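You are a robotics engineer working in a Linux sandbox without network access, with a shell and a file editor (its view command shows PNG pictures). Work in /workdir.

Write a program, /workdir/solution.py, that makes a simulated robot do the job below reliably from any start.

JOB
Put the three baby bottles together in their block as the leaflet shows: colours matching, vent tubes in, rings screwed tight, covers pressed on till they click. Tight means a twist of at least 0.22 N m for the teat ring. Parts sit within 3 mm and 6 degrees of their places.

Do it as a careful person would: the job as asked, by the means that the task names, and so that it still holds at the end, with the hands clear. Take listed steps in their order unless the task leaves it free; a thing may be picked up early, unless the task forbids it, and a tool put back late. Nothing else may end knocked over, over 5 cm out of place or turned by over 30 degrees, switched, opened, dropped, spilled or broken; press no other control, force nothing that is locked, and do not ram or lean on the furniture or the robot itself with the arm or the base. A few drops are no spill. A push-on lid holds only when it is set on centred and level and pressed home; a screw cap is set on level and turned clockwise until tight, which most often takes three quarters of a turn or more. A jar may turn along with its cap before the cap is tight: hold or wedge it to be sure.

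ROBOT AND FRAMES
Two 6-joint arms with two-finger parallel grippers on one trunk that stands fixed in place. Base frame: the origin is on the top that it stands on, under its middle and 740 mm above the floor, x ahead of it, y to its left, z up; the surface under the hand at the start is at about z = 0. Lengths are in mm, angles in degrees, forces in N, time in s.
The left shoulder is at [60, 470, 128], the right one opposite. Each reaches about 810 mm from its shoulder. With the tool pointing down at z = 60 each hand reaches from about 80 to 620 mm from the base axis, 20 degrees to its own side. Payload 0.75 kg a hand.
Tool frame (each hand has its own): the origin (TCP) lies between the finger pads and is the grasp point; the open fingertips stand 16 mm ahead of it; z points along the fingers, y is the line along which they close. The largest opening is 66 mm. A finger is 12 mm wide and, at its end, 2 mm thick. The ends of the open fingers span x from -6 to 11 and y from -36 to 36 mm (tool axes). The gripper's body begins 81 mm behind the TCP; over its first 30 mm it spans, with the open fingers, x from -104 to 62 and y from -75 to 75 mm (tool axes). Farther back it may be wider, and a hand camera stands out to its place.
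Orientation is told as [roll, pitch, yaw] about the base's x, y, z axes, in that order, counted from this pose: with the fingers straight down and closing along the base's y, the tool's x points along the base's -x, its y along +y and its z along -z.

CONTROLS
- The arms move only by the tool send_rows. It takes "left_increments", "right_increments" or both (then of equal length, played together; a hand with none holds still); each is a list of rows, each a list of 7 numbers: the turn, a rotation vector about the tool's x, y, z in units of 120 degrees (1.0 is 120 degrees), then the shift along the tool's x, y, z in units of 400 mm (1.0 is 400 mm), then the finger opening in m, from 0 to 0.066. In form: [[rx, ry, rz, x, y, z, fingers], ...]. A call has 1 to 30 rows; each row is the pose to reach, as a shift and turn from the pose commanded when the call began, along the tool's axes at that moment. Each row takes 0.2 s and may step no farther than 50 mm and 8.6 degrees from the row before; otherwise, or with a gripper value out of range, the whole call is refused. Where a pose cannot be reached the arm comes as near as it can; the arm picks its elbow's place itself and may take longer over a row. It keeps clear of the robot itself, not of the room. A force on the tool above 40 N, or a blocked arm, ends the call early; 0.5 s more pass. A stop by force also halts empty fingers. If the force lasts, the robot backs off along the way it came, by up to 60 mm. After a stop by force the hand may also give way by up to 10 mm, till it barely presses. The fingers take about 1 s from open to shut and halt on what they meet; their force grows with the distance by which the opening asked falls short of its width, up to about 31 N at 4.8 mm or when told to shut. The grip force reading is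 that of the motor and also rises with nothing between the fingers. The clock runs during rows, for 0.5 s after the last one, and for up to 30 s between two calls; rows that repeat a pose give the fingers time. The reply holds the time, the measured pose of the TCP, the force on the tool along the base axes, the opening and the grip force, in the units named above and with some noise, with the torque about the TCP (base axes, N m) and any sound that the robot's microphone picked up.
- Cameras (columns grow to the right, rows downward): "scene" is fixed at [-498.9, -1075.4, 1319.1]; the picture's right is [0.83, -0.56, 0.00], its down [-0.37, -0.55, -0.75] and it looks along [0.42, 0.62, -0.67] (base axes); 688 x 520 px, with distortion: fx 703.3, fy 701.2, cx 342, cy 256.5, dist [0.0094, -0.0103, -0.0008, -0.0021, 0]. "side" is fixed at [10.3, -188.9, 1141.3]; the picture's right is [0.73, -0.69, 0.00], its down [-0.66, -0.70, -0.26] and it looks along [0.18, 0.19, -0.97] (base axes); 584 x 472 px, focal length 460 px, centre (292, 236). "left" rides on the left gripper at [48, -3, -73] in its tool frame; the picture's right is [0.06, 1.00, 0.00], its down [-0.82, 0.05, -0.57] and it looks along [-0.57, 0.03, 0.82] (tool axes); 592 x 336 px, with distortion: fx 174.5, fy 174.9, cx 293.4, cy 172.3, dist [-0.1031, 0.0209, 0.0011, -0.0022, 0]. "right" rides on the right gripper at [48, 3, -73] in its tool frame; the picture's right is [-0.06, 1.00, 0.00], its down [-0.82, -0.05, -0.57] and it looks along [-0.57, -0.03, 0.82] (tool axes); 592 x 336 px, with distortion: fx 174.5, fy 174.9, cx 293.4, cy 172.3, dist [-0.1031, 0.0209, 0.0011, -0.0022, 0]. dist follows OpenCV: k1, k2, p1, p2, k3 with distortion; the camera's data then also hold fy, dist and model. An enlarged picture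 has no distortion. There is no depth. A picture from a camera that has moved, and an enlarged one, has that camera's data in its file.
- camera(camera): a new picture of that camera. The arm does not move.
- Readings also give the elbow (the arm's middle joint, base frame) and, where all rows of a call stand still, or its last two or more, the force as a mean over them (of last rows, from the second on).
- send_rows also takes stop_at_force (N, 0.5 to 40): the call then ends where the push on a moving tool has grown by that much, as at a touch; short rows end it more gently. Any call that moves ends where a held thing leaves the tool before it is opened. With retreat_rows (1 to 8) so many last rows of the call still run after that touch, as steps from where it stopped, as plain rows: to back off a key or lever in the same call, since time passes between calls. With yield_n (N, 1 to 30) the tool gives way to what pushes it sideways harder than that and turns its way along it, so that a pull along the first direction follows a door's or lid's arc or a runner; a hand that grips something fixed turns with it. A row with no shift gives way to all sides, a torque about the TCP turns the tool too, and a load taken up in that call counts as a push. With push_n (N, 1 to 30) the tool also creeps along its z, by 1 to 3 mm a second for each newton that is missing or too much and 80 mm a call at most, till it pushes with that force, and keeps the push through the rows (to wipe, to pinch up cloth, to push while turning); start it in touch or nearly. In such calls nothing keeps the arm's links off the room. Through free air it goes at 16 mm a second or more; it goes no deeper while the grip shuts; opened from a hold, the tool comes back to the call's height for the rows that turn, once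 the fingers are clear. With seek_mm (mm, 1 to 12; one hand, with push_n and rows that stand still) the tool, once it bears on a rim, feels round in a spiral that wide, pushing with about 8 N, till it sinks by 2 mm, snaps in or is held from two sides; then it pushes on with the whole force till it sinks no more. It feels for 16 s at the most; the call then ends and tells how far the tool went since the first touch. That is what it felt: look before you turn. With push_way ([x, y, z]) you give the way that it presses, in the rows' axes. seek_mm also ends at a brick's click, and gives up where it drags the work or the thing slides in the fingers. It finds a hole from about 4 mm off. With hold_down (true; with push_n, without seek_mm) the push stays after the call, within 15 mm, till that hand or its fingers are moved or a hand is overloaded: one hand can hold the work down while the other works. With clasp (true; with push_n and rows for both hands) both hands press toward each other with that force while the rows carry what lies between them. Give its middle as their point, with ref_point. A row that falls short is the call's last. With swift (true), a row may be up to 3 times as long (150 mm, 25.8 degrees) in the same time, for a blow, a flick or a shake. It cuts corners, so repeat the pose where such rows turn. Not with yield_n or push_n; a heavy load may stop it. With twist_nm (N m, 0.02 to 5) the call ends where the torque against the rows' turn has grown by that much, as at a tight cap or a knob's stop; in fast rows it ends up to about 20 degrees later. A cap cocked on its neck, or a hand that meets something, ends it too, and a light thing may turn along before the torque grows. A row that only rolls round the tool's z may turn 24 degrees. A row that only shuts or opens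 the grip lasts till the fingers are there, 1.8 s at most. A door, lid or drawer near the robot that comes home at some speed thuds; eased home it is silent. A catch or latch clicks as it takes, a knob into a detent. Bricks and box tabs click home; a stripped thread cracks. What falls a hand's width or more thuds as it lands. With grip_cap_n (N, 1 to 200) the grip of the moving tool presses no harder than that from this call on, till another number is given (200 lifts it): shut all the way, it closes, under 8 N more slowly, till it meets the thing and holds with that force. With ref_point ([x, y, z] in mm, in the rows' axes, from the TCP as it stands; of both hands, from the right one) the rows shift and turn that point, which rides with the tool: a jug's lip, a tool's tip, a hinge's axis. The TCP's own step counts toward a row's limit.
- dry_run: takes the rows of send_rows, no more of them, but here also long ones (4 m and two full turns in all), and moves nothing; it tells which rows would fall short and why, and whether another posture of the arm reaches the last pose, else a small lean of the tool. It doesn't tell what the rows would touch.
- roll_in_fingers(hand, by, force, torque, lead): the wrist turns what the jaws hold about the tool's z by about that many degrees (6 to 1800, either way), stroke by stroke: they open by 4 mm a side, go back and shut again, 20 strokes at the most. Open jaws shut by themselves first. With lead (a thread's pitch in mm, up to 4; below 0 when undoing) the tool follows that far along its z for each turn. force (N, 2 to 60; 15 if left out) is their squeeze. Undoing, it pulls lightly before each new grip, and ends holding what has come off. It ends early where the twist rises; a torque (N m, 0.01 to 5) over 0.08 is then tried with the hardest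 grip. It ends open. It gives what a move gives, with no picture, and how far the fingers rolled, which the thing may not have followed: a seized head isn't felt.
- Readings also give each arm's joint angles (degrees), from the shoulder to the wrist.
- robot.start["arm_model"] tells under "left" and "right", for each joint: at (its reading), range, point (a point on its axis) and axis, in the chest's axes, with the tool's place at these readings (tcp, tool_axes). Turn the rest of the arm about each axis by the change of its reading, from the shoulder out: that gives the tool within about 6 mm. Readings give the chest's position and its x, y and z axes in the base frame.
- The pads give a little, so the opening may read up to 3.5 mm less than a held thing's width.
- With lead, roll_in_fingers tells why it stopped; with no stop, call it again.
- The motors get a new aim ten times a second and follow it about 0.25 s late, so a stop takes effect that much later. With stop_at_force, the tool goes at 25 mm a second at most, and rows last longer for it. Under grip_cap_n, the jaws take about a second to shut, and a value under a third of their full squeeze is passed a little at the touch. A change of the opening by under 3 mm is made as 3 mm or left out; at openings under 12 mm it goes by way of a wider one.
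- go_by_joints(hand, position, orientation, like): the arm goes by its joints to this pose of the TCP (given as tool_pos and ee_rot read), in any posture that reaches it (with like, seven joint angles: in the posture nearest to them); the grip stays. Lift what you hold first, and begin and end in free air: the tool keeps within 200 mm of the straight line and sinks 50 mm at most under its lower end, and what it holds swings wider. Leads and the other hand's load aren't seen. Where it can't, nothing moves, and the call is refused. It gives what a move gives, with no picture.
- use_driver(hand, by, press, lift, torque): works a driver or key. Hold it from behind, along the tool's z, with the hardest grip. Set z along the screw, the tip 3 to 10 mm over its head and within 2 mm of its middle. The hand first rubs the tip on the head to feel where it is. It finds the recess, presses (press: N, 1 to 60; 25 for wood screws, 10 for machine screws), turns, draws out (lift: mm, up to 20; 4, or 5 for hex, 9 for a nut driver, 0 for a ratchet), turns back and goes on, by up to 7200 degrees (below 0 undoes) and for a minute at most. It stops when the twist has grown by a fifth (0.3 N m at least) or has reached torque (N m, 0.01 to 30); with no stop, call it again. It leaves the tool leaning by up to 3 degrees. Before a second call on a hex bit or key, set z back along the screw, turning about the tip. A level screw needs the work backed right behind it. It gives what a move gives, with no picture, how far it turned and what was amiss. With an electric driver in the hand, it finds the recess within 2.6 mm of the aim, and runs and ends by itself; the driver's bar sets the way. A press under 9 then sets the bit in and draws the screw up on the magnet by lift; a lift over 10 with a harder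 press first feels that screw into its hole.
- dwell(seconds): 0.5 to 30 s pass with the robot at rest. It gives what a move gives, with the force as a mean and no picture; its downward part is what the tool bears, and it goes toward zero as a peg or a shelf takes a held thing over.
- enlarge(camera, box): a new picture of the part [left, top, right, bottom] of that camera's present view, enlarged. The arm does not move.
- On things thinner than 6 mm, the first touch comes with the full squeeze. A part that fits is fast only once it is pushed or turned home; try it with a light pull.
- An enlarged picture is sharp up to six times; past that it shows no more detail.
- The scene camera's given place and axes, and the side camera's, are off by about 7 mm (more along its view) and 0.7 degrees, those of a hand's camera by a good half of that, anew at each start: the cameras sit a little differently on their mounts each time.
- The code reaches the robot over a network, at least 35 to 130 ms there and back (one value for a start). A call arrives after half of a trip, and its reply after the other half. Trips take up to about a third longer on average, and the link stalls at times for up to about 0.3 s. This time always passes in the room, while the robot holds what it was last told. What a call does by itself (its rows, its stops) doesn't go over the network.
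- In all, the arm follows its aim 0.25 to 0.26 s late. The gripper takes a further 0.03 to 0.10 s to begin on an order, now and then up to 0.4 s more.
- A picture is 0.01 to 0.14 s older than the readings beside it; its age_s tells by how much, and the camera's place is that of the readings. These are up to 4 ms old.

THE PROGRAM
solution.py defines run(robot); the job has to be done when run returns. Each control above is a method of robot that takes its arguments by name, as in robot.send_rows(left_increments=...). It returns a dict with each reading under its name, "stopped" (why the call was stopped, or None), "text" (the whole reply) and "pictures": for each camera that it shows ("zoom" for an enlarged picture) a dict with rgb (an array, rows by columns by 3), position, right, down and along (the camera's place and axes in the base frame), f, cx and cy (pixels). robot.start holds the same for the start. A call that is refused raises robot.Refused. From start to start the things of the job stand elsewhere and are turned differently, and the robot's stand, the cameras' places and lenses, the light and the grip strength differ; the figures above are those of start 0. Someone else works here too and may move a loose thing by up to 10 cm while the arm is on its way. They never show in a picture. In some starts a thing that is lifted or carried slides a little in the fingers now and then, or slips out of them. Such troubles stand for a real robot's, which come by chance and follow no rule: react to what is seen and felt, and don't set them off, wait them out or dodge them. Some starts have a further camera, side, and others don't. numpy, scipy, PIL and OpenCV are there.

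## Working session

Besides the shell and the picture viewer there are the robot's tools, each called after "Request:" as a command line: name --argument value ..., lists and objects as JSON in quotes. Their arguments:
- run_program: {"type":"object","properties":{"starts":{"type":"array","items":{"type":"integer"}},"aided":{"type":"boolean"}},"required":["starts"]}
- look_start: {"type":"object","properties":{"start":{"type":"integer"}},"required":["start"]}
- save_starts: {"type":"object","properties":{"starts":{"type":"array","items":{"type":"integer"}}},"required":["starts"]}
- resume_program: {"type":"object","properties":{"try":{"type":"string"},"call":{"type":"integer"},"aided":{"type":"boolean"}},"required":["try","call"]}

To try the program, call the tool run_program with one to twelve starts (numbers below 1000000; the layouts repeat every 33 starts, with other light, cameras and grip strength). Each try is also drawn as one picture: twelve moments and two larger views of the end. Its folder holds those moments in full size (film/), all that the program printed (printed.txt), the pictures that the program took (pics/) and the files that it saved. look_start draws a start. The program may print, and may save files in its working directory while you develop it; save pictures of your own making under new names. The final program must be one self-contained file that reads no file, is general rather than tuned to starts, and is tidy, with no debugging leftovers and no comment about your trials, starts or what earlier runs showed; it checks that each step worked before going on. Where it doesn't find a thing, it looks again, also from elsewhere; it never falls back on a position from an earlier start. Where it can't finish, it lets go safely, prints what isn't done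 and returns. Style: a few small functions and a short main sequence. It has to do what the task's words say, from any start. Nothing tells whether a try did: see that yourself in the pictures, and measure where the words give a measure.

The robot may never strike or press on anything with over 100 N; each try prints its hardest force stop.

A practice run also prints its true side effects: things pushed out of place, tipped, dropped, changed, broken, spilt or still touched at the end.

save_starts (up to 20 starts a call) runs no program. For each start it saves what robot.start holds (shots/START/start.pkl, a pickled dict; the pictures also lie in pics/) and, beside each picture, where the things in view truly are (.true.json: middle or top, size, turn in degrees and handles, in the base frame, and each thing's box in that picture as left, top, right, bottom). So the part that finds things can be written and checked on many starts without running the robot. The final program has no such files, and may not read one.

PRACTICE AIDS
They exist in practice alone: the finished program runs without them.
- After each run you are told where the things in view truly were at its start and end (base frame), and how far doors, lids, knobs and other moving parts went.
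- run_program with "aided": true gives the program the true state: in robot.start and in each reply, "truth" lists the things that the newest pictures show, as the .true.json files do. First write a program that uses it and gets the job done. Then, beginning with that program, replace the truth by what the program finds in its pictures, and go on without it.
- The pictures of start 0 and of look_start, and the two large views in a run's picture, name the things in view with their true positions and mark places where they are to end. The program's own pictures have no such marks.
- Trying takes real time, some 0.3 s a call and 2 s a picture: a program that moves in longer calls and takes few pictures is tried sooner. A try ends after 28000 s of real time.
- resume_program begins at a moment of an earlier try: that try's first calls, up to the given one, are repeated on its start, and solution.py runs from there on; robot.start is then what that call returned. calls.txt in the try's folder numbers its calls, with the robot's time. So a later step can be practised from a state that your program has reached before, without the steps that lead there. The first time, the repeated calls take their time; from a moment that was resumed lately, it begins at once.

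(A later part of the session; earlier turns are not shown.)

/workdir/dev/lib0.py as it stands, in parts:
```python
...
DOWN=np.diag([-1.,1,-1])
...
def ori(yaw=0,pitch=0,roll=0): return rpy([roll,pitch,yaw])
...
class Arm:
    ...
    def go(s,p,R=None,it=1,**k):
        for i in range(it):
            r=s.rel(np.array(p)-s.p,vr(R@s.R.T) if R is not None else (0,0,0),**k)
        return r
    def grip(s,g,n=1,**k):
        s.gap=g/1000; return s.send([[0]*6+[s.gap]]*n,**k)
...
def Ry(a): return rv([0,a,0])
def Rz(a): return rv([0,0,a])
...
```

Request:
run_program --starts '[4,5,23]' --aided true

```text
start 4: the program ran to its end; ended at 149 s after 150 calls; force stops 0; side effects: none; picture: runs/005_start4/film.png
truly, at the start (base frame, mm): bottle block middle [208.0, -102.0, 15.0], turned -57.0 degrees; vented bottle middle [240.0, 350.0, 56.0], turned 28.0 degrees; vent tube middle [388.0, 393.0, 43.0], turned -8.0 degrees; vented bottle middle [258.0, 128.0, 56.0], turned -170.0 degrees; vent tube middle [370.0, -23.0, 43.0], turned 84.0 degrees; vented bottle middle [436.0, 55.0, 56.0], turned 166.0 degrees; vent tube middle [197.0, 240.0, 12.0], turned 75.0 degrees; teat ring middle [253.0, -329.0, 27.0], turned 177.0 degrees; teat cover middle [367.0, -330.0, 25.0], turned 167.0 degrees; teat ring middle [289.0, -431.0, 27.0], turned -161.0 degrees; teat cover middle [373.0, -111.0, 25.0], turned -163.0 degrees; teat ring middle [442.0, -408.0, 27.0], turned 157.0 degrees; teat cover middle [352.0, -513.0, 25.0], turned -89.0 degrees; tube stand middle [405.0, 230.0, 42.0], turned -90.0 degrees; spare teats box middle [725.0, 420.0, 75.0], turned -83.0 degrees; bottle leaflet middle [590.0, -74.0, 133.0], turned -90.0 degrees
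truly, at the end (base frame, mm): bottle block middle [208.0, -102.0, 15.0], turned -57.0 degrees; vented bottle middle [240.0, 350.0, 56.0], turned 28.0 degrees; vent tube middle [388.0, 393.0, 43.0], turned -8.0 degrees; vented bottle middle [258.0, 128.0, 56.0], turned -170.0 degrees; vent tube middle [370.0, -23.0, 43.0], turned 84.0 degrees; vented bottle middle [436.0, 55.0, 56.0], turned 166.0 degrees; vent tube middle [197.0, 240.0, 12.0], turned 75.0 degrees; teat ring middle [253.0, -329.0, 27.0], turned 177.0 degrees; teat cover middle [367.0, -330.0, 25.0], turned 167.0 degrees; teat ring middle [289.0, -431.0, 27.0], turned -161.0 degrees; teat cover middle [373.0, -111.0, 25.0], turned -163.0 degrees; teat ring middle [442.0, -408.0, 27.0], turned 157.0 degrees; teat cover middle [352.0, -513.0, 25.0], turned -89.0 degrees; tube stand middle [405.0, 230.0, 42.0], turned -90.0 degrees
201.1 -169.2  178. ] [-3.6, -4.2, 14.5] F [3.2 6.7 1.7] T [-0.1 -0.1  0.1] g 66.0 0.1 q [ 68.2  -4.    0.  104.5  -5.6  80.   54.8] None 4.8s []
 t 104.4 r [185.1 -39.8 184.1] [-6.2, -1.3, 137.5] F [-1.6 -8.3 -2.8] T [ 0.1 -0.1 -0.1] g 66.0 0.2 q [ 74.5  13.5   0.   81.   -1.7  79.4 -62.7] None 5.9s []
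 t 110.5 r [ 367.8 -288.   225. ] [-0.1, 12.5, -36.6] F [-6.8 -3.8 -3.6] T [ 0.  -0.1  0.1] g 66.0 0.0 q [24.5  3.3  0.  87.5 11.  95.3 61.5] None 7.9s []
 t 113.5 r [ 199.3 -112.6  172.9] [-3.1, -6.3, 35.1] F [-1.5 -6.5 -2. ] T [-0.   0.1 -0.1] g 66.0 0.1 q [72.   3.3  0.  96.9 -6.5 76.7 38.3] None 3.5s []
 t 115.4 r [225.1   1.1 236.4] [2.8, 0.9, 6.4] F [ -5.4 -13.8  -7.4] T [ 0.  -0.1  0.1] g 66.0 0.0 q [ 69.9  30.2   0.   44.6   2.2 103.1  64. ] None 2.3s []
 t 118.1 r [ 259.9 -244.4  176.6] [4.3, -15.1, -12.7] F [3.  5.7 1.2] T [-0.   0.1  0.1] g 66.0 0.0 q [ 56.7 -16.3   0.  118.6 -13.3  68.7  72.6] None 3.6s []
 t 120.0 r [ 218.7 -140.3  210.3] [-7.3, -2.4, -2.5] F [-3.  -7.1 -3.1] T [ 0.1 -0.1 -0.1] g 66.0 0.0 q [66.9  5.2  0.  87.3 -4.7 93.5 69.4] None 2.2s []
 t 121.2 r [ 198.1 -120.6  200.1] [-5.1, 1.0, 9.8] F [ 0.  -2.1  0.8] T [ 0.  -0.1 -0.1] g 66.0 0.0 q [69.3  6.5  0.  87.3 -1.7 91.1 59.5] None 1.4s []
 t 123.5 r [ 364.3 -216.9  167.9] [16.6, -11.1, -18.7] F [5.2 5.8 1. ] T [-0.1  0.  -0.1] g 66.0 0.1 q [ 40.   -4.1   0.  108.8  -0.6  55.5  57.3] None 2.9s []
 t 128.0 r [ 301.2 -222.6  171.5] [6.3, -4.2, 102.6] F [-5.2 -4.9 -2.6] T [ 0.1 -0.  -0.1] g 66.0 0.0 q [ 41.9   0.6   0.  100.5   6.7  82.5 -62.1] None 4.9s []
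 t 129.8 r [ 313.2 -248.1  180.8] [-26.1, -1.5, 104.8] F [6.2 4.3 1.2] T [-0.1  0.1  0. ] g 66.0 0.0 q [ 49.  -17.4   0.  121.3 -16.3  54.4 -48.4] None 2.4s []
 t 134.3 r [ 301.6 -356.4  197. ] [-7.8, -6.5, -20.6] F [-5.8 -2.5 -2.9] T [-0.  -0.   0.1] g 66.0 0.0 q [ 32.5 -15.8   0.  113.3  -9.9  84.9  54.6] None 5.1s []
 t 137.8 r [ 233.  -196.5  216.8] [-3.7, -6.5, 68.4] F [-2.1 -5.7 -4.6] T [ 0.1  0.  -0. ] g 66.0 0.0 q [ 59.3 -11.2   0.  104.9  -2.6  79.4  -8.7] None 3.5s []
 t 139.6 r [ 369.7 -145.8  244.6] [-6.0, -22.0, 55.4] F [-5.6 -5.7 -2.8] T [0.  0.  0.1] g 66.0 0.0 q [47.7  2.3  0.  87.1 -3.3 68.1 -6. ] None 1.9s []
 t 141.7 r [305.5 -66.6 203.7] [4.6, 7.0, 70.2] F [ -6.6 -11.3  -5.2] T [ 0.  -0.1 -0.1] g 66.0 0.1 q [ 57.5  30.3   0.   51.1   3.  106.4 -11.9] None 2.7s []
 t 144.6 r [184.6  19.9 178.7] [22.1, 3.4, 9.7] F [ 3.6 10.5  1.4] T [-0.   0.1  0.1] g 66.0 0.0 q [70.5 17.1  0.  79.4 14.7 66.2 57.5] None 3.1s []

start 5: the program ran to its end; ended at 166 s after 150 calls; force stops 0; side effects: none; picture: runs/005_start5/film.png
truly, at the start (base frame, mm): bottle block middle [274.0, 90.0, 15.0], turned -89.0 degrees; vented bottle middle [208.0, 534.0, 56.0], turned 67.0 degrees; vent tube middle [503.0, 416.0, 43.0], turned -47.0 degrees; vented bottle middle [213.0, 317.0, 56.0], turned -76.0 degrees; vent tube middle [396.0, 192.0, 43.0], turned 27.0 degrees; vented bottle middle [299.0, 438.0, 56.0], turned -120.0 degrees; vent tube middle [155.0, 136.0, 12.0], turned -2.0 degrees; teat ring middle [79.0, -150.0, 27.0], turned -146.0 degrees; teat cover middle [398.0, 17.0, 25.0], turned 170.0 degrees; teat ring middle [240.0, -197.0, 27.0], turned -80.0 degrees; teat cover middle [383.0, -261.0, 25.0], turned -74.0 degrees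; teat ring middle [124.0, 168.0, 27.0], turned 135.0 degrees; teat cover middle [390.0, -77.0, 25.0], turned -133.0 degrees; tube stand middle [405.0, 430.0, 42.0], turned -90.0 degrees; bottle leaflet middle [600.0, 68.0, 133.0], turned -82.0 degrees
truly, at the end (base frame, mm): bottle block middle [274.0, 90.0, 15.0], turned -89.0 degrees; vented bottle middle [208.0, 534.0, 56.0], turned 67.0 degrees; vent tube middle [503.0, 416.0, 43.0], turned -47.0 degrees; vented bottle middle [213.0, 317.0, 56.0], turned -76.0 degrees; vent tube middle [396.0, 192.0, 43.0], turned 27.0 degrees; vented bottle middle [299.0, 438.0, 56.0], turned -120.0 degrees; vent tube middle [155.0, 136.0, 12.0], turned -2.0 degrees; teat ring middle [79.0, -150.0, 27.0], turned -146.0 degrees; teat cover middle [398.0, 17.0, 25.0], turned 170.0 degrees; teat ring middle [240.0, -197.0, 27.0], turned -80.0 degrees; teat cover middle [383.0, -261.0, 25.0], turned -74.0 degrees; teat ring middle [124.0, 168.0, 27.0], turned 135.0 degrees; teat cover middle [390.0, -77.0, 25.0], turned -133.0 degrees; tube stand middle [405.0, 430.0, 42.0], turned -90.0 degrees
1.5 -170.4  177.1] [-3.4, -4.0, 14.5] F [3.1 6.6 1.8] T [-0.1 -0.   0.1] g 66.0 0.0 q [ 67.9  -4.2   0.  104.9  -5.3  79.7  54.4] None 5.8s []
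 t 117.7 r [184.7 -38.3 184.9] [-6.2, -1.4, 137.4] F [-1.9 -8.9 -2.8] T [ 0.1 -0.1 -0.1] g 66.0 0.0 q [ 74.6  13.7   0.   80.6  -1.7  79.6 -62.5] None 5.4s []
 t 124.0 r [ 368.8 -289.7  224.4] [0.2, 12.4, -36.5] F [-5.9 -2.3 -3.1] T [ 0.  -0.1  0.1] g 66.0 0.2 q [24.2  3.2  0.  87.8 10.9 95.  61. ] None 7.3s []
 t 127.4 r [ 198.8 -113.2  173.5] [-3.2, -6.2, 35.3] F [-2.1 -6.1 -1.6] T [-0.1  0.1 -0.1] g 66.0 0.1 q [72.   3.2  0.  96.9 -6.4 77.  38.1] None 4.4s []
 t 129.5 r [227.5   2.3 236.3] [2.9, 0.9, 5.8] F [ -4.4 -13.5  -5.2] T [ 0.1 -0.1  0.1] g 66.0 0.1 q [ 69.6  30.7   0.   43.8   2.2 103.3  64.3] None 2.3s []
 t 132.4 r [ 258.9 -245.1  176.5] [4.4, -14.9, -12.6] F [3.3 5.8 2.7] T [-0.1  0.1  0. ] g 66.0 0.0 q [ 56.6 -16.5   0.  118.8 -13.1  68.7  72.4] None 3.2s []
 t 134.5 r [ 217.6 -139.9  209.2] [-7.2, -2.5, -2.2] F [-3.2 -6.9 -2.7] T [ 0.1 -0.1 -0.1] g 66.0 0.0 q [67.1  5.1  0.  87.6 -4.8 93.1 69.4] None 1.5s []
 t 136.1 r [ 199.1 -122.   197.8] [-6.2, 1.6, 9.8] F [-2.1 -7.3 -2.5] T [-0.  -0.1 -0.1] g 66.0 0.0 q [69.1  7.2  0.  87.  -1.7 91.9 59.2] None 1.5s []
 t 138.6 r [ 362.7 -215.7  173.1] [17.6, -11.1, -19.5] F [5.3 6.3 1.1] T [-0.1  0.1 -0.1] g 66.0 0.1 q [ 40.2  -4.9   0.  108.9  -0.4  55.4  58.1] None 2.1s []
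 t 143.3 r [ 302.4 -222.2  169.3] [6.0, -4.5, 103.1] F [-3.3 -5.1 -1.8] T [ 0.1 -0.1 -0.1] g 66.0 0.1 q [ 41.7   0.6   0.  100.9   6.8  81.7 -62.8] None 4.0s []
 t 145.5 r [ 313.4 -248.7  179.5] [-26.0, -0.9, 105.0] F [5.3 3.8 1.9] T [-0.1  0.1  0. ] g 66.0 0.1 q [ 49.2 -17.2   0.  121.3 -16.8  54.7 -48.5] None 2.6s []
 t 150.4 r [ 300.8 -357.2  197.5] [-7.8, -6.5, -20.7] F [-4.  -2.7 -3.4] T [ 0.  -0.1  0.2] g 66.0 0.0 q [ 32.5 -16.    0.  113.4  -9.9  85.1  54.7] None 4.3s []
 t 154.1 r [ 233.6 -194.4  217.3] [-3.7, -6.5, 68.2] F [-2.2 -6.9 -3.7] T [-0.1  0.  -0.1] g 66.0 0.0 q [ 59.4 -10.9   0.  104.4  -2.7  79.5  -8.3] None 3.4s []
 t 156.3 r [ 370.3 -148.8  244.6] [-5.8, -22.1, 55.3] F [-3.2 -3.2 -1.6] T [-0.1  0.2  0.1] g 66.0 0.0 q [47.2  1.9  0.  87.5 -2.9 68.  -6.4] None 2.2s []
 t 158.6 r [305.3 -65.2 205. ] [4.7, 7.1, 70.3] F [ -6.7 -11.2  -4.9] T [ 0.1 -0.1 -0.1] g 66.0 0.2 q [ 57.5  30.8   0.   50.2   3.2 107.  -11.8] None 1.7s []
 t 161.7 r [184.1  19.8 176.7] [22.3, 3.3, 9.6] F [ 4.8 10.4  1.1] T [-0.1  0.1  0.1] g 66.0 0.0 q [70.5 17.   0.  80.  14.8 65.5 57.4] None 3.9s []

start 23: the program ran to its end; ended at 165 s after 150 calls; force stops 0; side effects: none; picture: runs/005_start23/film.png
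truly, at the start (base frame, mm): bottle block middle [264.0, -22.0, 15.0], turned -21.0 degrees; vented bottle middle [317.0, 403.0, 56.0], turned -173.0 degrees; vent tube middle [434.0, 421.0, 43.0], turned -123.0 degrees; vented bottle middle [225.0, 185.0, 56.0], turned 72.0 degrees; vent tube middle [473.0, 268.0, 43.0], turned 118.0 degrees; vented bottle middle [290.0, 292.0, 56.0], turned 12.0 degrees; vent tube middle [192.0, 283.0, 43.0], turned 59.0 degrees; teat ring middle [107.0, -268.0, 27.0], turned -108.0 degrees; teat cover middle [266.0, -213.0, 25.0], turned -134.0 degrees; teat ring middle [386.0, -333.0, 27.0], turned -162.0 degrees; teat cover middle [379.0, -214.0, 25.0], turned -169.0 degrees; teat ring middle [220.0, -394.0, 27.0], turned 86.0 degrees; teat cover middle [514.0, -292.0, 25.0], turned 84.0 degrees; tube stand middle [405.0, 280.0, 42.0], turned -90.0 degrees; bottle leaflet middle [607.0, 3.0, 133.0], turned -100.0 degrees
truly, at the end (base frame, mm): bottle block middle [264.0, -22.0, 15.0], turned -21.0 degrees; vented bottle middle [317.0, 403.0, 56.0], turned -173.0 degrees; vent tube middle [434.0, 421.0, 43.0], turned -123.0 degrees; vented bottle middle [225.0, 185.0, 56.0], turned 72.0 degrees; vent tube middle [473.0, 268.0, 43.0], turned 118.0 degrees; vented bottle middle [290.0, 292.0, 56.0], turned 12.0 degrees; vent tube middle [192.0, 283.0, 43.0], turned 59.0 degrees; teat ring middle [107.0, -268.0, 27.0], turned -108.0 degrees; teat cover middle [266.0, -213.0, 25.0], turned -134.0 degrees; teat ring middle [386.0, -333.0, 27.0], turned -162.0 degrees; teat cover middle [379.0, -214.0, 25.0], turned -169.0 degrees; teat ring middle [220.0, -394.0, 27.0], turned 86.0 degrees; teat cover middle [514.0,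 -292.0, 25.0], turned 84.0 degrees; tube stand middle [405.0, 280.0, 42.0], turned -90.0 degrees
2.1 -169.4  178.1] [-3.4, -4.1, 14.3] F [1.9 6.6 1.3] T [-0.  -0.   0.1] g 66.0 0.1 q [ 67.9  -4.    0.  104.5  -5.4  79.9  54.6] None 5.2s []
 t 116.9 r [182.7 -39.4 182.7] [-5.7, -1.5, 137.5] F [-2.4 -9.2 -3.3] T [-0.1  0.  -0.1] g 66.0 0.0 q [ 74.7  13.7   0.   80.9  -1.3  79.6 -62.6] None 5.3s []
 t 123.2 r [ 368.7 -289.5  225.2] [0.3, 12.4, -36.6] F [-7.3 -3.1 -4. ] T [-0.  -0.1  0.1] g 66.0 0.1 q [24.2  3.1  0.  87.7 11.1 95.  61.2] None 6.1s []
 t 126.5 r [ 199.2 -113.7  173.5] [-3.4, -6.3, 35.5] F [-2.3 -7.7 -2.8] T [-0.1  0.  -0.1] g 66.0 0.0 q [72.   3.2  0.  97.  -6.7 77.  38. ] None 3.7s []
 t 128.7 r [228.    2.9 236.2] [3.0, 0.9, 6.0] F [ -5.9 -15.   -6.8] T [ 0.1 -0.1  0.1] g 66.0 0.1 q [ 69.6  30.9   0.   43.5   2.3 103.4  64.1] None 2.6s []
 t 131.6 r [ 258.3 -245.   177.4] [4.7, -15.1, -12.7] F [3.5 5.6 2.4] T [-0.   0.1  0. ] g 66.0 0.1 q [ 56.8 -16.8   0.  118.9 -13.2  68.6  72.6] None 2.3s []
 t 133.7 r [ 218.2 -140.4  208.2] [-7.6, -2.1, -2.4] F [-2.8 -8.4 -4.3] T [ 0.  -0.1 -0.1] g 66.0 0.1 q [66.9  5.5  0.  87.4 -4.6 93.6 69.4] None 2.0s []
 t 135.2 r [ 197.5 -121.7  199.3] [-5.6, 1.2, 9.6] F [-1.9 -4.5 -0.3] T [-0.1  0.  -0.1] g 66.0 0.0 q [69.4  6.7  0.  87.3 -1.7 91.5 59.7] None 1.7s []
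 t 137.7 r [ 365.3 -214.8  173.1] [17.2, -11.2, -19.1] F [5.8 5.5 1.8] T [-0.1  0.1 -0. ] g 66.0 0.1 q [ 40.1  -4.3   0.  108.1  -0.5  55.9  57.7] None 3.2s []
 t 142.5 r [ 301.  -223.2  168.2] [6.3, -4.1, 103.1] F [-5.1 -5.9 -2.8] T [ 0.1 -0.  -0.1] g 66.0 0.0 q [ 41.8   0.6   0.  101.2   6.7  81.9 -62.7] None 5.2s []
 t 144.6 r [ 313.  -248.   180.8] [-26.2, -1.7, 104.6] F [5.1 4.7 2.2] T [-0.   0.1  0. ] g 66.0 0.1 q [ 49.  -17.4   0.  121.4 -16.3  54.3 -48.3] None 2.2s []
 t 149.3 r [ 301.8 -358.6  196.6] [-8.3, -6.6, -20.8] F [-5.9 -3.8 -4.8] T [-0.  -0.1  0.1] g 66.0 0.0 q [ 32.4 -15.7   0.  113.4 -10.2  85.2  54.7] None 6.0s []
 t 153.2 r [ 231.9 -193.1  217.1] [-3.8, -6.7, 68.7] F [-2.9 -4.9 -3.1] T [-0.1 -0.  -0.1] g 66.0 0.1 q [ 59.8 -10.9   0.  104.5  -2.8  79.3  -8.4] None 4.5s []
 t 155.3 r [ 370.1 -149.4  244.3] [-6.0, -21.8, 55.5] F [-5.5 -4.5 -4. ] T [-0.2  0.   0. ] g 66.0 0.1 q [47.3  2.   0.  87.4 -3.1 68.3 -6.5] None 1.7s []
 t 157.6 r [305.8 -64.  205.9] [5.0, 6.8, 70.4] F [ -7.3 -11.7  -4.7] T [ 0.1 -0.1 -0.1] g 66.0 0.1 q [ 57.4  30.9   0.   49.7   3.5 107.1 -11.9] None 2.2s []
 t 160.7 r [184.8  21.  177.9] [22.3, 3.2, 9.3] F [ 3.7 10.7  1.7] T [-0.1  0.1  0.1] g 66.0 0.1 q [70.6 17.1  0.  79.6 14.5 65.5 58. ] None 2.7s []
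```

```bash
cd /workdir; head -3 runs/005_start4/printed.txt | cut -c1-250; python3 - <<'E'
import pickle,cv2,numpy as np
st,data,LOG=pickle.load(open('runs/005_start5/data.pkl','rb'))
ims=[data[i]['pic']['rgb'][:,:,::-1] for i in (0,3,6,9,12,26,30,34,38)]
cv2.imwrite('v/a.png',np.vstack([np.hstack(ims[i:i+3]) for i in (0,3,6)]))
z=data[0]['zoom'];print({k:(v if k!='rgb' else v.shape) for k,v in z.items()})
cv2.imwrite('v/b.png',np.hstack([data[i]['zoom']['rgb'][:,:,::-1] for i in (3,30)]))
E
```

```text
[395.3 471.2 262.8] [395.4 470.7 262.6] [-0.1 -3.5 87.5 -0.  97.2 -0.3] [-0.2 -3.5  0.  87.5  0.  97.2 -0.3]
[ 371.8 -406.9  269.8] [ 371.7 -407.1  269.8] [11.5 -6.8 89.8 -0.1 98.  11.6] [11.5 -6.7  0.  89.7 -0.1 98.1 11.5]
 t 6.0 l [279.  360.  181.2] [-5.4, 6.9, -36.9] F [1.3 0.  2.9] T [0.1 0.  0.1] g 66.0 0.0 q [ 23.7 -15.5   0.  115.9   3.6  87.5 -13.3] None 2.6s []
{'position': array([248.8, 390.2, 260.3]), 'right': array([ 0.5484,  0.8321, -0.0828]), 'down': array([ 0.7572, -0.4522,  0.4714]), 'along': array([ 0.3548, -0.3212, -0.878 ]), 'f': 300.1, 'cx': 287.5, 'cy': 342.0, 'age_s': 0.09, 'rgb': (335, 592, 3)}
```

View /workdir/v/a.png

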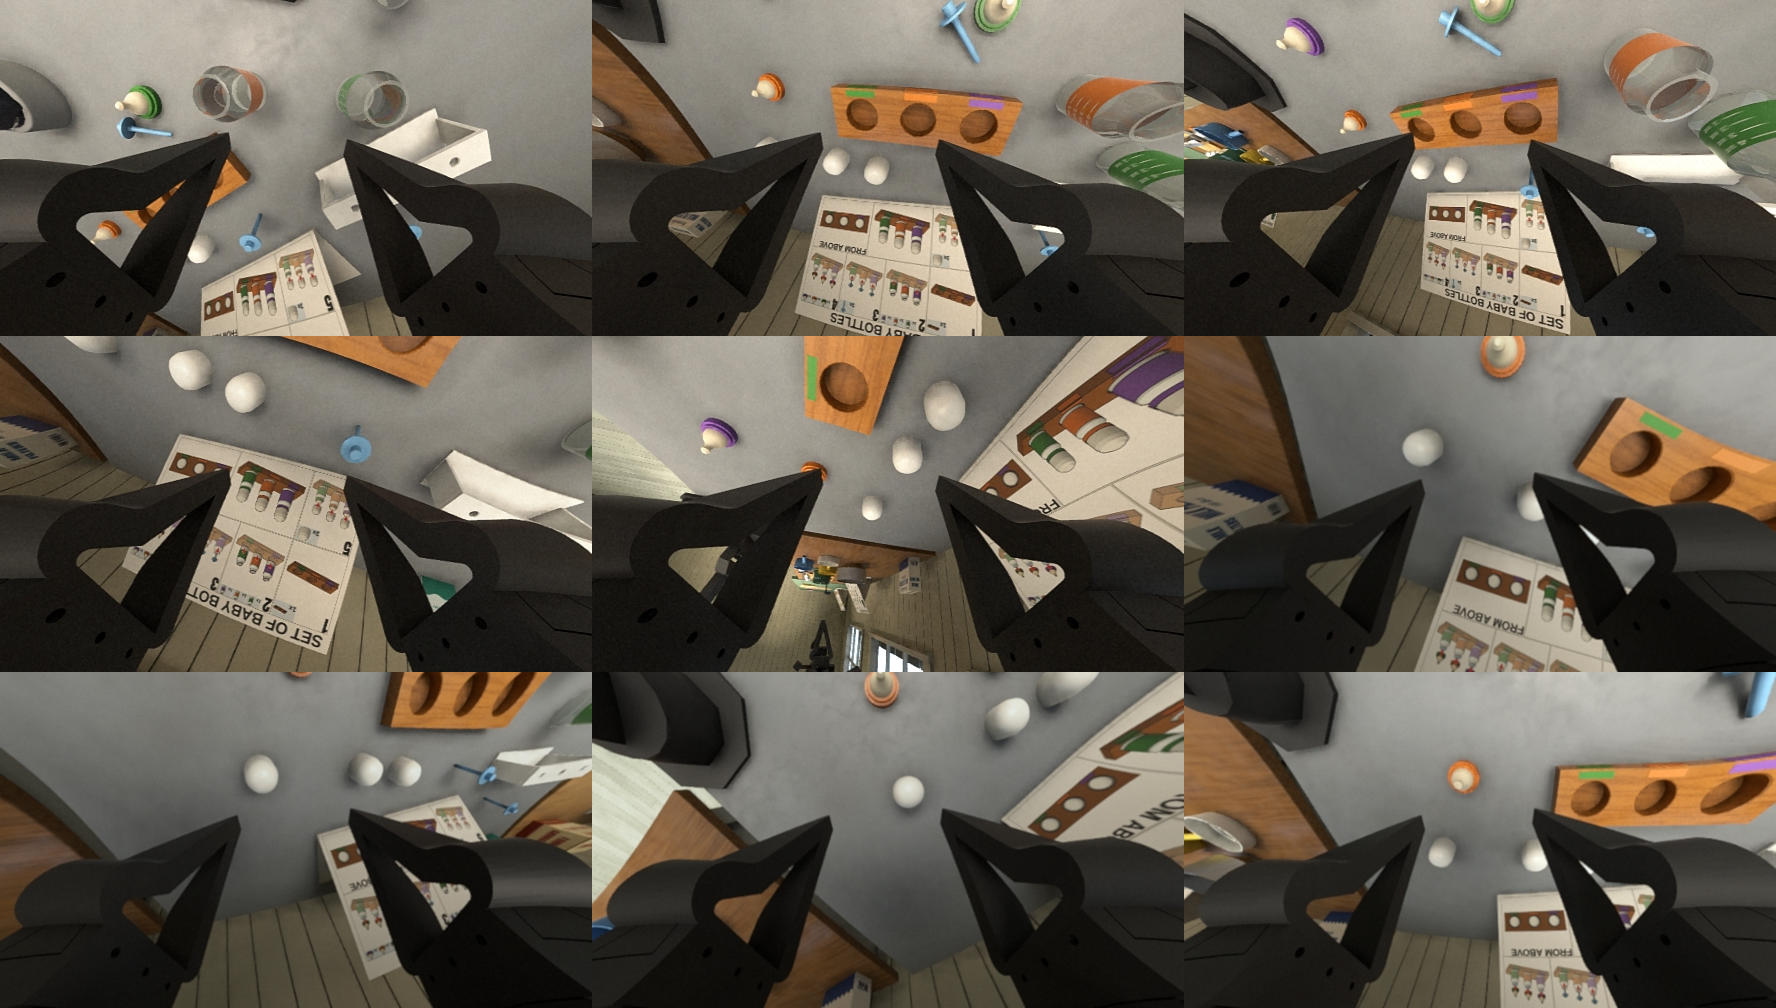

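View /workdir/v/b.png

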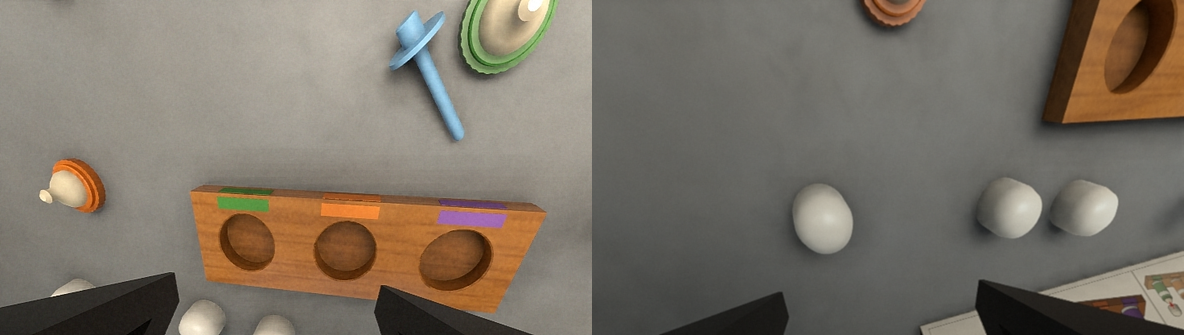

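```bash
cd /workdir; cat > dev/geo.py <<'E'
import sys; sys.path.insert(0,'/workdir/dev')
from lib0 import *
import json
from scipy.optimize import least_squares
class View:
    def __init__(s,p):
        s.rgb=p['rgb']; s.p=np.array(p['position'],float); R=np.array([p['right'],p['down'],p['along']],float).T
        u,_,v=np.linalg.svd(R); s.R=u@v
        s.f=np.array([p['f'],p.get('fy',p['f'])]); s.c=np.array([p['cx'],p['cy']]); s.d=np.array(p.get('dist',[0]*5),float)
    def pix(s,n):
        x,y=n[...,0],n[...,1]; r=x*x+y*y; k1,k2,p1,p2,k3=s.d; g=1+r*(k1+r*(k2+r*k3))
        return np.stack([x*g+2*p1*x*y+p2*(r+2*x*x),y*g+p1*(r+2*y*y)+2*p2*x*y],-1)*s.f+s.c
    def proj(s,P):
        c=(np.asarray(P,float)-s.p)@s.R
        return s.pix(c[...,:2]/c[...,2:])
    def ray(s,uv):
        uv=np.array(uv,float); n=(uv-s.c)/s.f
        for i in range(20): n=n+(uv-s.pix(n))/s.f
        return np.concatenate([n,np.ones_like(n[...,:1])],-1)@s.R.T
    def plane(s,uv,z):
        d=s.ray(uv); return s.p+d*((z-s.p[2])/d[...,2:])
def loadpic(path):
    p=json.load(open(path+'.json')); p['rgb']=cv2.imread(path+'.png')[:,:,::-1].copy(); return p
def circ(r,z,n=72,x=0):
    a=np.linspace(0,2*np.pi,n,endpoint=False); return np.c_[x+r*np.cos(a),r*np.sin(a),np.full(n,z)]
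def draw(im,uv,col,k=1):
    for u in uv:
        if np.all(np.abs(u)<5000): cv2.circle(im,(int(round(((u[0]+.5)*k-.5)*16)),int(round(((u[1]+.5)*k-.5)*16))),12,col,-1,cv2.LINE_AA,4)
E
cat > solution.py <<'E'
import sys; sys.path.insert(0,'/workdir/dev')
from geo import *
def run(robot):
    A={s:Arm(robot,s) for s in('left','right')}
    data=[]
    def shoot(a,targets):
        pic=robot.camera(camera=a.side)['pictures'][a.side]; v=View(pic)
        zs=[]
        for t,h in targets:
            u=v.proj(t); d=np.linalg.norm(np.array(t)-v.p); w=h*175/d
            zs.append(robot.enlarge(camera=a.side,box=[max(0,u[0]-w*1.7),max(0,u[1]-w),min(592,u[0]+w*1.7),min(336,u[1]+w)])['pictures']['zoom'])
        data.append(dict(side=a.side,r=a.r,pic=pic,zs=zs))
    L,R=A['left'],A['right']
    def outside(a,tag):
        for c in('scene','side'):
            v=View(robot.start['pictures'][c]); u=v.proj(a.p-a.R[:,2]*60); w=130*v.f[0]/np.linalg.norm(a.p-v.p)
            H,W=v.rgb.shape[:2]
            try: data.append(dict(tag=tag,cam=c,r=a.r,zs=[robot.enlarge(camera=c,box=[max(0,u[0]-w*1.3),max(0,u[1]-w),min(W,u[0]+w*1.3),min(H,u[1]+w)])['pictures']['zoom']]))
            except Exception as e: print(e)
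    # outside views of the gripper
    L.go((400,470,300),ori(0))
    L.go((300,150,260),ori(-50),it=2); outside(L,'down')
    L.go((300,150,260),ori(-140),it=2); outside(L,'down2')
    L.go((330,50,330),ori(-60,-80),it=2); outside(L,'flat')
    L.grip(10); outside(L,'flat shut'); shoot(L,[(L.p,35)]); L.grip(36); shoot(L,[(L.p,35)]); L.grip(66); shoot(L,[(L.p,35)])
    L.go((330,50,330),Rz(-60)@Ry(-80)@Rz(90)@DOWN,it=2); outside(L,'flat side')
    L.go((300,150,300),ori(-50))
    L.go((300,200,170),ori(-50,-25),it=2); shoot(L,[((436,55,56),90),((370,-23,43),70),((373,-111,25),60)])
    L.go((330,80,150),ori(-70,-30),it=2); shoot(L,[((370,-23,43),70),((373,-111,25),60)])
    L.go((330,80,250),ori(-70,-30)); L.go((400,470,300),ori(0))
    R.go((350,-420,130),ori(10,-25),it=2); shoot(R,[((442,-408,25),50)])
    R.go((350,-420,250),ori(10,-25))
    pickle.dump((robot.start,data,LOG),open('data.pkl','wb'))
E
```

```text
(no output)
```

Request:
run_program --starts '[4]'

```text
start 4: the program ran to its end; ended at 40 s after 47 calls; force stops 0; side effects: none; picture: runs/006_start4/film.png
truly, at the start (base frame, mm): bottle block middle [208.0, -102.0, 15.0], turned -57.0 degrees; vented bottle middle [240.0, 350.0, 56.0], turned 28.0 degrees; vent tube middle [388.0, 393.0, 43.0], turned -8.0 degrees; vented bottle middle [258.0, 128.0, 56.0], turned -170.0 degrees; vent tube middle [370.0, -23.0, 43.0], turned 84.0 degrees; vented bottle middle [436.0, 55.0, 56.0], turned 166.0 degrees; vent tube middle [197.0, 240.0, 12.0], turned 75.0 degrees; teat ring middle [253.0, -329.0, 27.0], turned 177.0 degrees; teat cover middle [367.0, -330.0, 25.0], turned 167.0 degrees; teat ring middle [289.0, -431.0, 27.0], turned -161.0 degrees; teat cover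 middle [373.0, -111.0, 25.0], turned -163.0 degrees; teat ring middle [442.0, -408.0, 27.0], turned 157.0 degrees; teat cover middle [352.0, -513.0, 25.0], turned -89.0 degrees; tube stand middle [405.0, 230.0, 42.0], turned -90.0 degrees; spare teats box middle [725.0, 420.0, 75.0], turned -83.0 degrees; bottle leaflet middle [590.0, -74.0, 133.0], turned -90.0 degrees
truly, at the end (base frame, mm): bottle block middle [208.0, -102.0, 15.0], turned -57.0 degrees; vented bottle middle [240.0, 350.0, 56.0], turned 28.0 degrees; vent tube middle [388.0, 393.0, 43.0], turned -8.0 degrees; vented bottle middle [258.0, 128.0, 56.0], turned -170.0 degrees; vent tube middle [370.0, -23.0, 43.0], turned 84.0 degrees; vented bottle middle [436.0, 55.0, 56.0], turned 166.0 degrees; vent tube middle [197.0, 240.0, 12.0], turned 75.0 degrees; teat ring middle [253.0, -329.0, 27.0], turned 177.0 degrees; teat cover middle [367.0, -330.0, 25.0], turned 167.0 degrees; teat ring middle [289.0, -431.0, 27.0], turned -161.0 degrees; teat cover middle [373.0, -111.0, 25.0], turned -163.0 degrees; teat ring middle [442.0, -408.0, 27.0], turned 157.0 degrees; teat cover middle [352.0, -513.0, 25.0], turned -89.0 degrees; tube stand middle [405.0, 230.0, 42.0], turned -90.0 degrees; spare teats box middle [725.0, 420.0, 75.0], turned -83.0 degrees; bottle leaflet middle [590.0, -74.0, 133.0], turned -90.0 degrees
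```

```bash
cd /workdir; python3 - <<'E'
import pickle,cv2,numpy as np
st,data,LOG=pickle.load(open('runs/006_start4/data.pkl','rb'))
def tile(ims,n,sz):
    ims=[cv2.resize(i,sz,interpolation=cv2.INTER_AREA) for i in ims]
    while len(ims)%n: ims.append(ims[0]*0)
    return np.vstack([np.hstack(ims[i:i+n]) for i in range(0,len(ims),n)])
o=[(255*(d['zs'][0]['rgb'][:,:,::-1]/255)**.6).astype(np.uint8) for d in data if 'tag' in d]
cv2.imwrite('v/a.png',tile(o,4,(500,380)))
h=[z['rgb'][:,:,::-1] for d in data if 'tag' not in d for z in d['zs']]
cv2.imwrite('v/b.png',tile(h,3,(592,336)))
E
```

```text
(no output)
```

View /workdir/v/a.png

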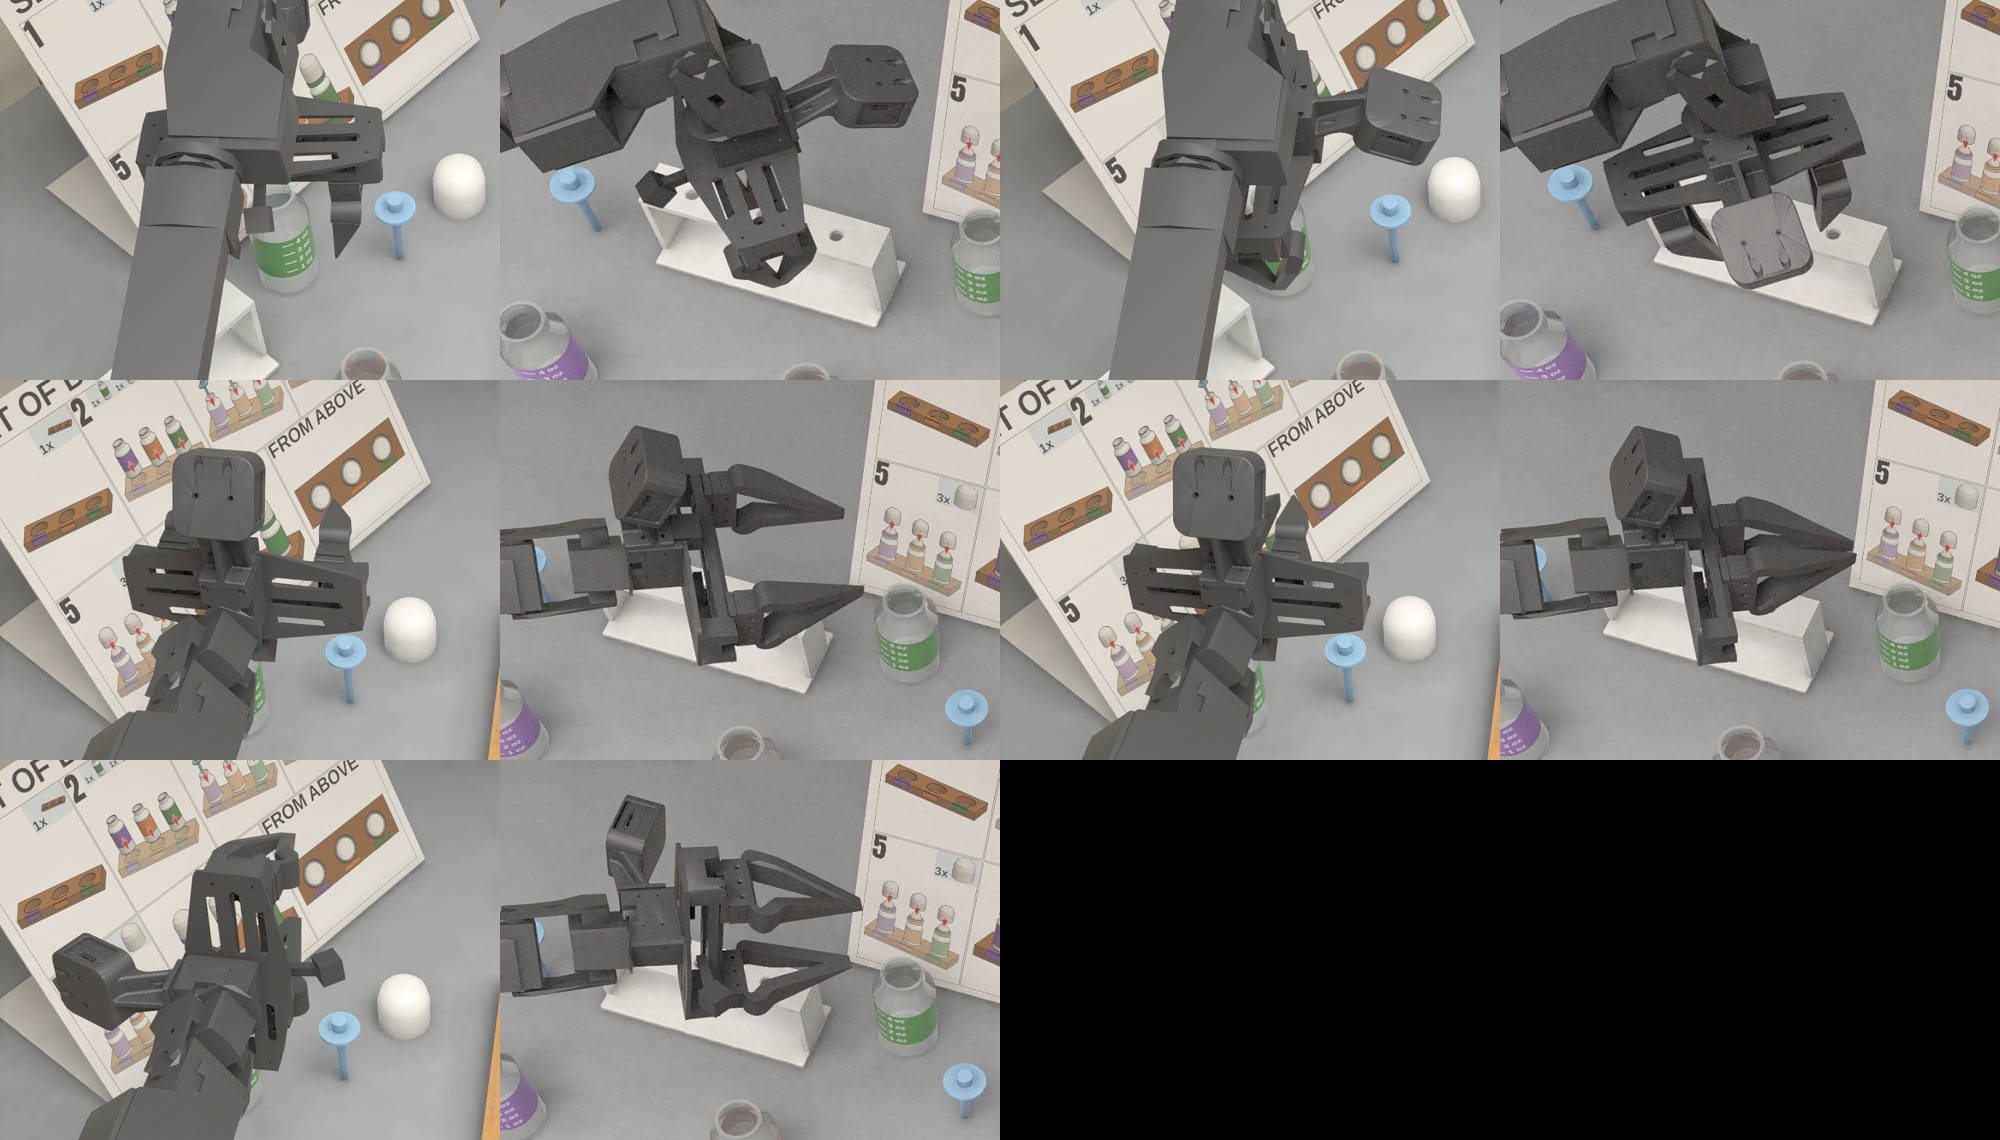

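View /workdir/v/b.png

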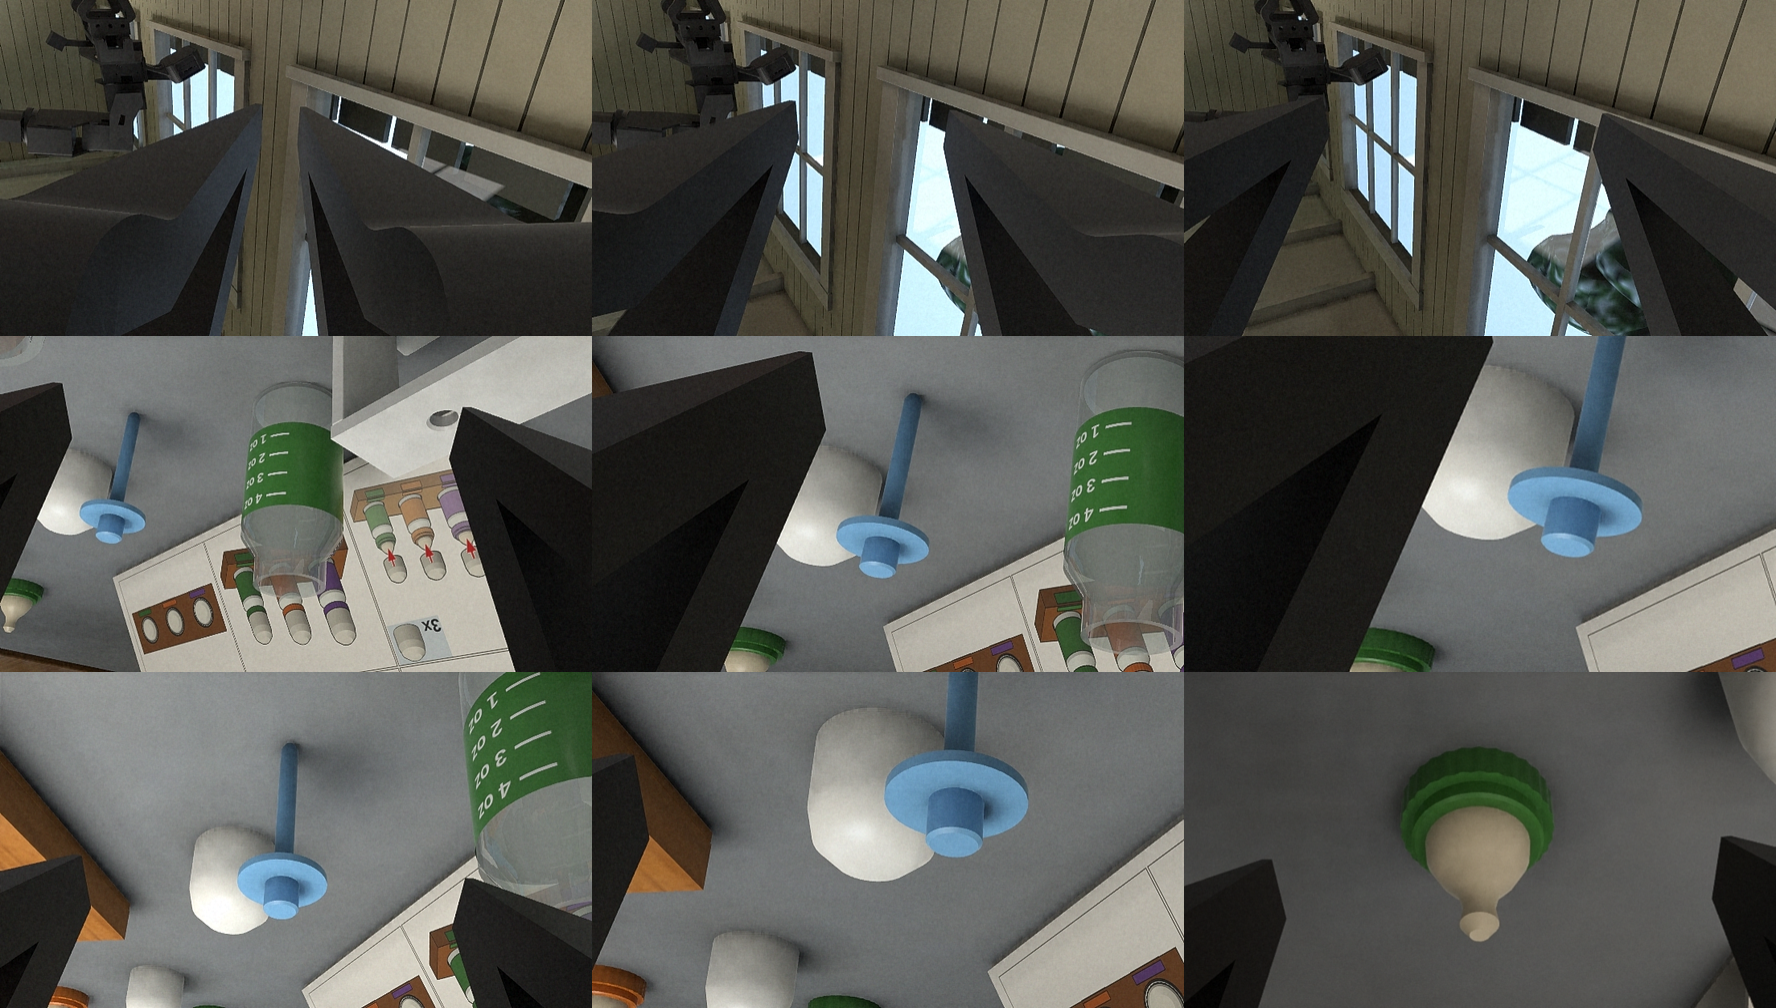

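```bash
cd /workdir; cat > dev/fitdim.py <<'E'
from geo import *
V={i:View(loadpic(f'runs/003_start4/pics/{i+1:03d}_zoom')) for i in range(10)}
B=lambda x,y,z: np.array([208,-102,0])+Rz(-57)@[x,y,z]
pts=[(5,B(145,45,30),(295,32)),(5,B(145,-45,30),(442,45)),(5,B(-145,-45,30),(413,461)),(5,B(-145,45,30),(242,444)),(9,(370,-23,85),(516,138)),(9,(370,-23,0),(528,302)),(9,(436,55,112),(180,123)),(8,(240,350,112),(121,236)),(6,(442,-408,53),(201,92)),(6,(289,-431,53),(481,203)),(6,(253,-329,53),(422,353))]
p0,R0=V[0].p.copy(),V[0].R.copy()
def res(x):
    for v in V.values(): v.p=p0+x[:3]; v.R=rv(x[3:])@R0
    return np.concatenate([V[i].proj(P)-u for i,P,u in pts])
s=least_squares(res,np.zeros(6)); print(s.x,res(s.x))
def lathe(v,c,prof,R=np.eye(3),W=45,k=4,zc=None,n=36):
    c=np.array(c,float); u=v.proj(c+R@[0,0,zc]); im=cv2.resize(v.rgb[:,:,::-1],None,fx=k,fy=k,interpolation=cv2.INTER_CUBIC)
    for r,z in prof: draw(im,v.proj(c+circ(r,z,n)@R.T),(0,0,255),k)
    return cv2.getRectSubPix(im,(660,700),(float(u[0]*k),float(u[1]*k)))
if __name__=='__main__':
    o=[lathe(V[9],(436,55,0),[(27,1),(27,26),(27,64),(27,82),(18,100),(18,112),(15,112)],zc=56,k=2),
     lathe(V[9],(370,-23,0),[(4,1),(18,70),(18,73),(7,73),(7,84),(6,85)],zc=50,k=3),
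     lathe(V[6],(253,-329,0),[(25,0),(25,12),(22,12),(22,18),(17,18),(16,27),(5,45),(6,50)],zc=22,k=5),
     lathe(V[6],(367,-330,0),[(25,0),(24.5,30),(20,42),(10,48)],zc=22,k=5)]
    v=V[5]; k=2; im=cv2.resize(v.rgb[:,:,::-1],None,fx=k,fy=k,interpolation=cv2.INTER_CUBIC)
    for x in(-90,0,90):
        for z in (30,10): draw(im,v.proj(np.array([B(*p) for p in circ(29,z,36,x)])),(255,0,0),k)
        draw(im,v.proj(np.array([B(x+a,b,30) for a in(-22,22) for b in (-43,-33)])),(255,0,0),k)
    o+=[im[40:740,330:990],im[330:1030,330:990]]
    cv2.imwrite('v/a.png',np.vstack([np.hstack(o[:3]),np.hstack(o[3:])]))
E
PYTHONPATH=dev python3 dev/fitdim.py
```

```text
Traceback (most recent call last):
  File "/workdir/dev/fitdim.py", line 1, in <module>
    from geo import *
  File "/workdir/dev/geo.py", line 2, in <module>
    from lib0 import *
  File "/workdir/dev/lib0.py", line 1, in <module>
    import numpy as np, cv2, pickle, time
ModuleNotFoundError: No module named 'cv2'
```

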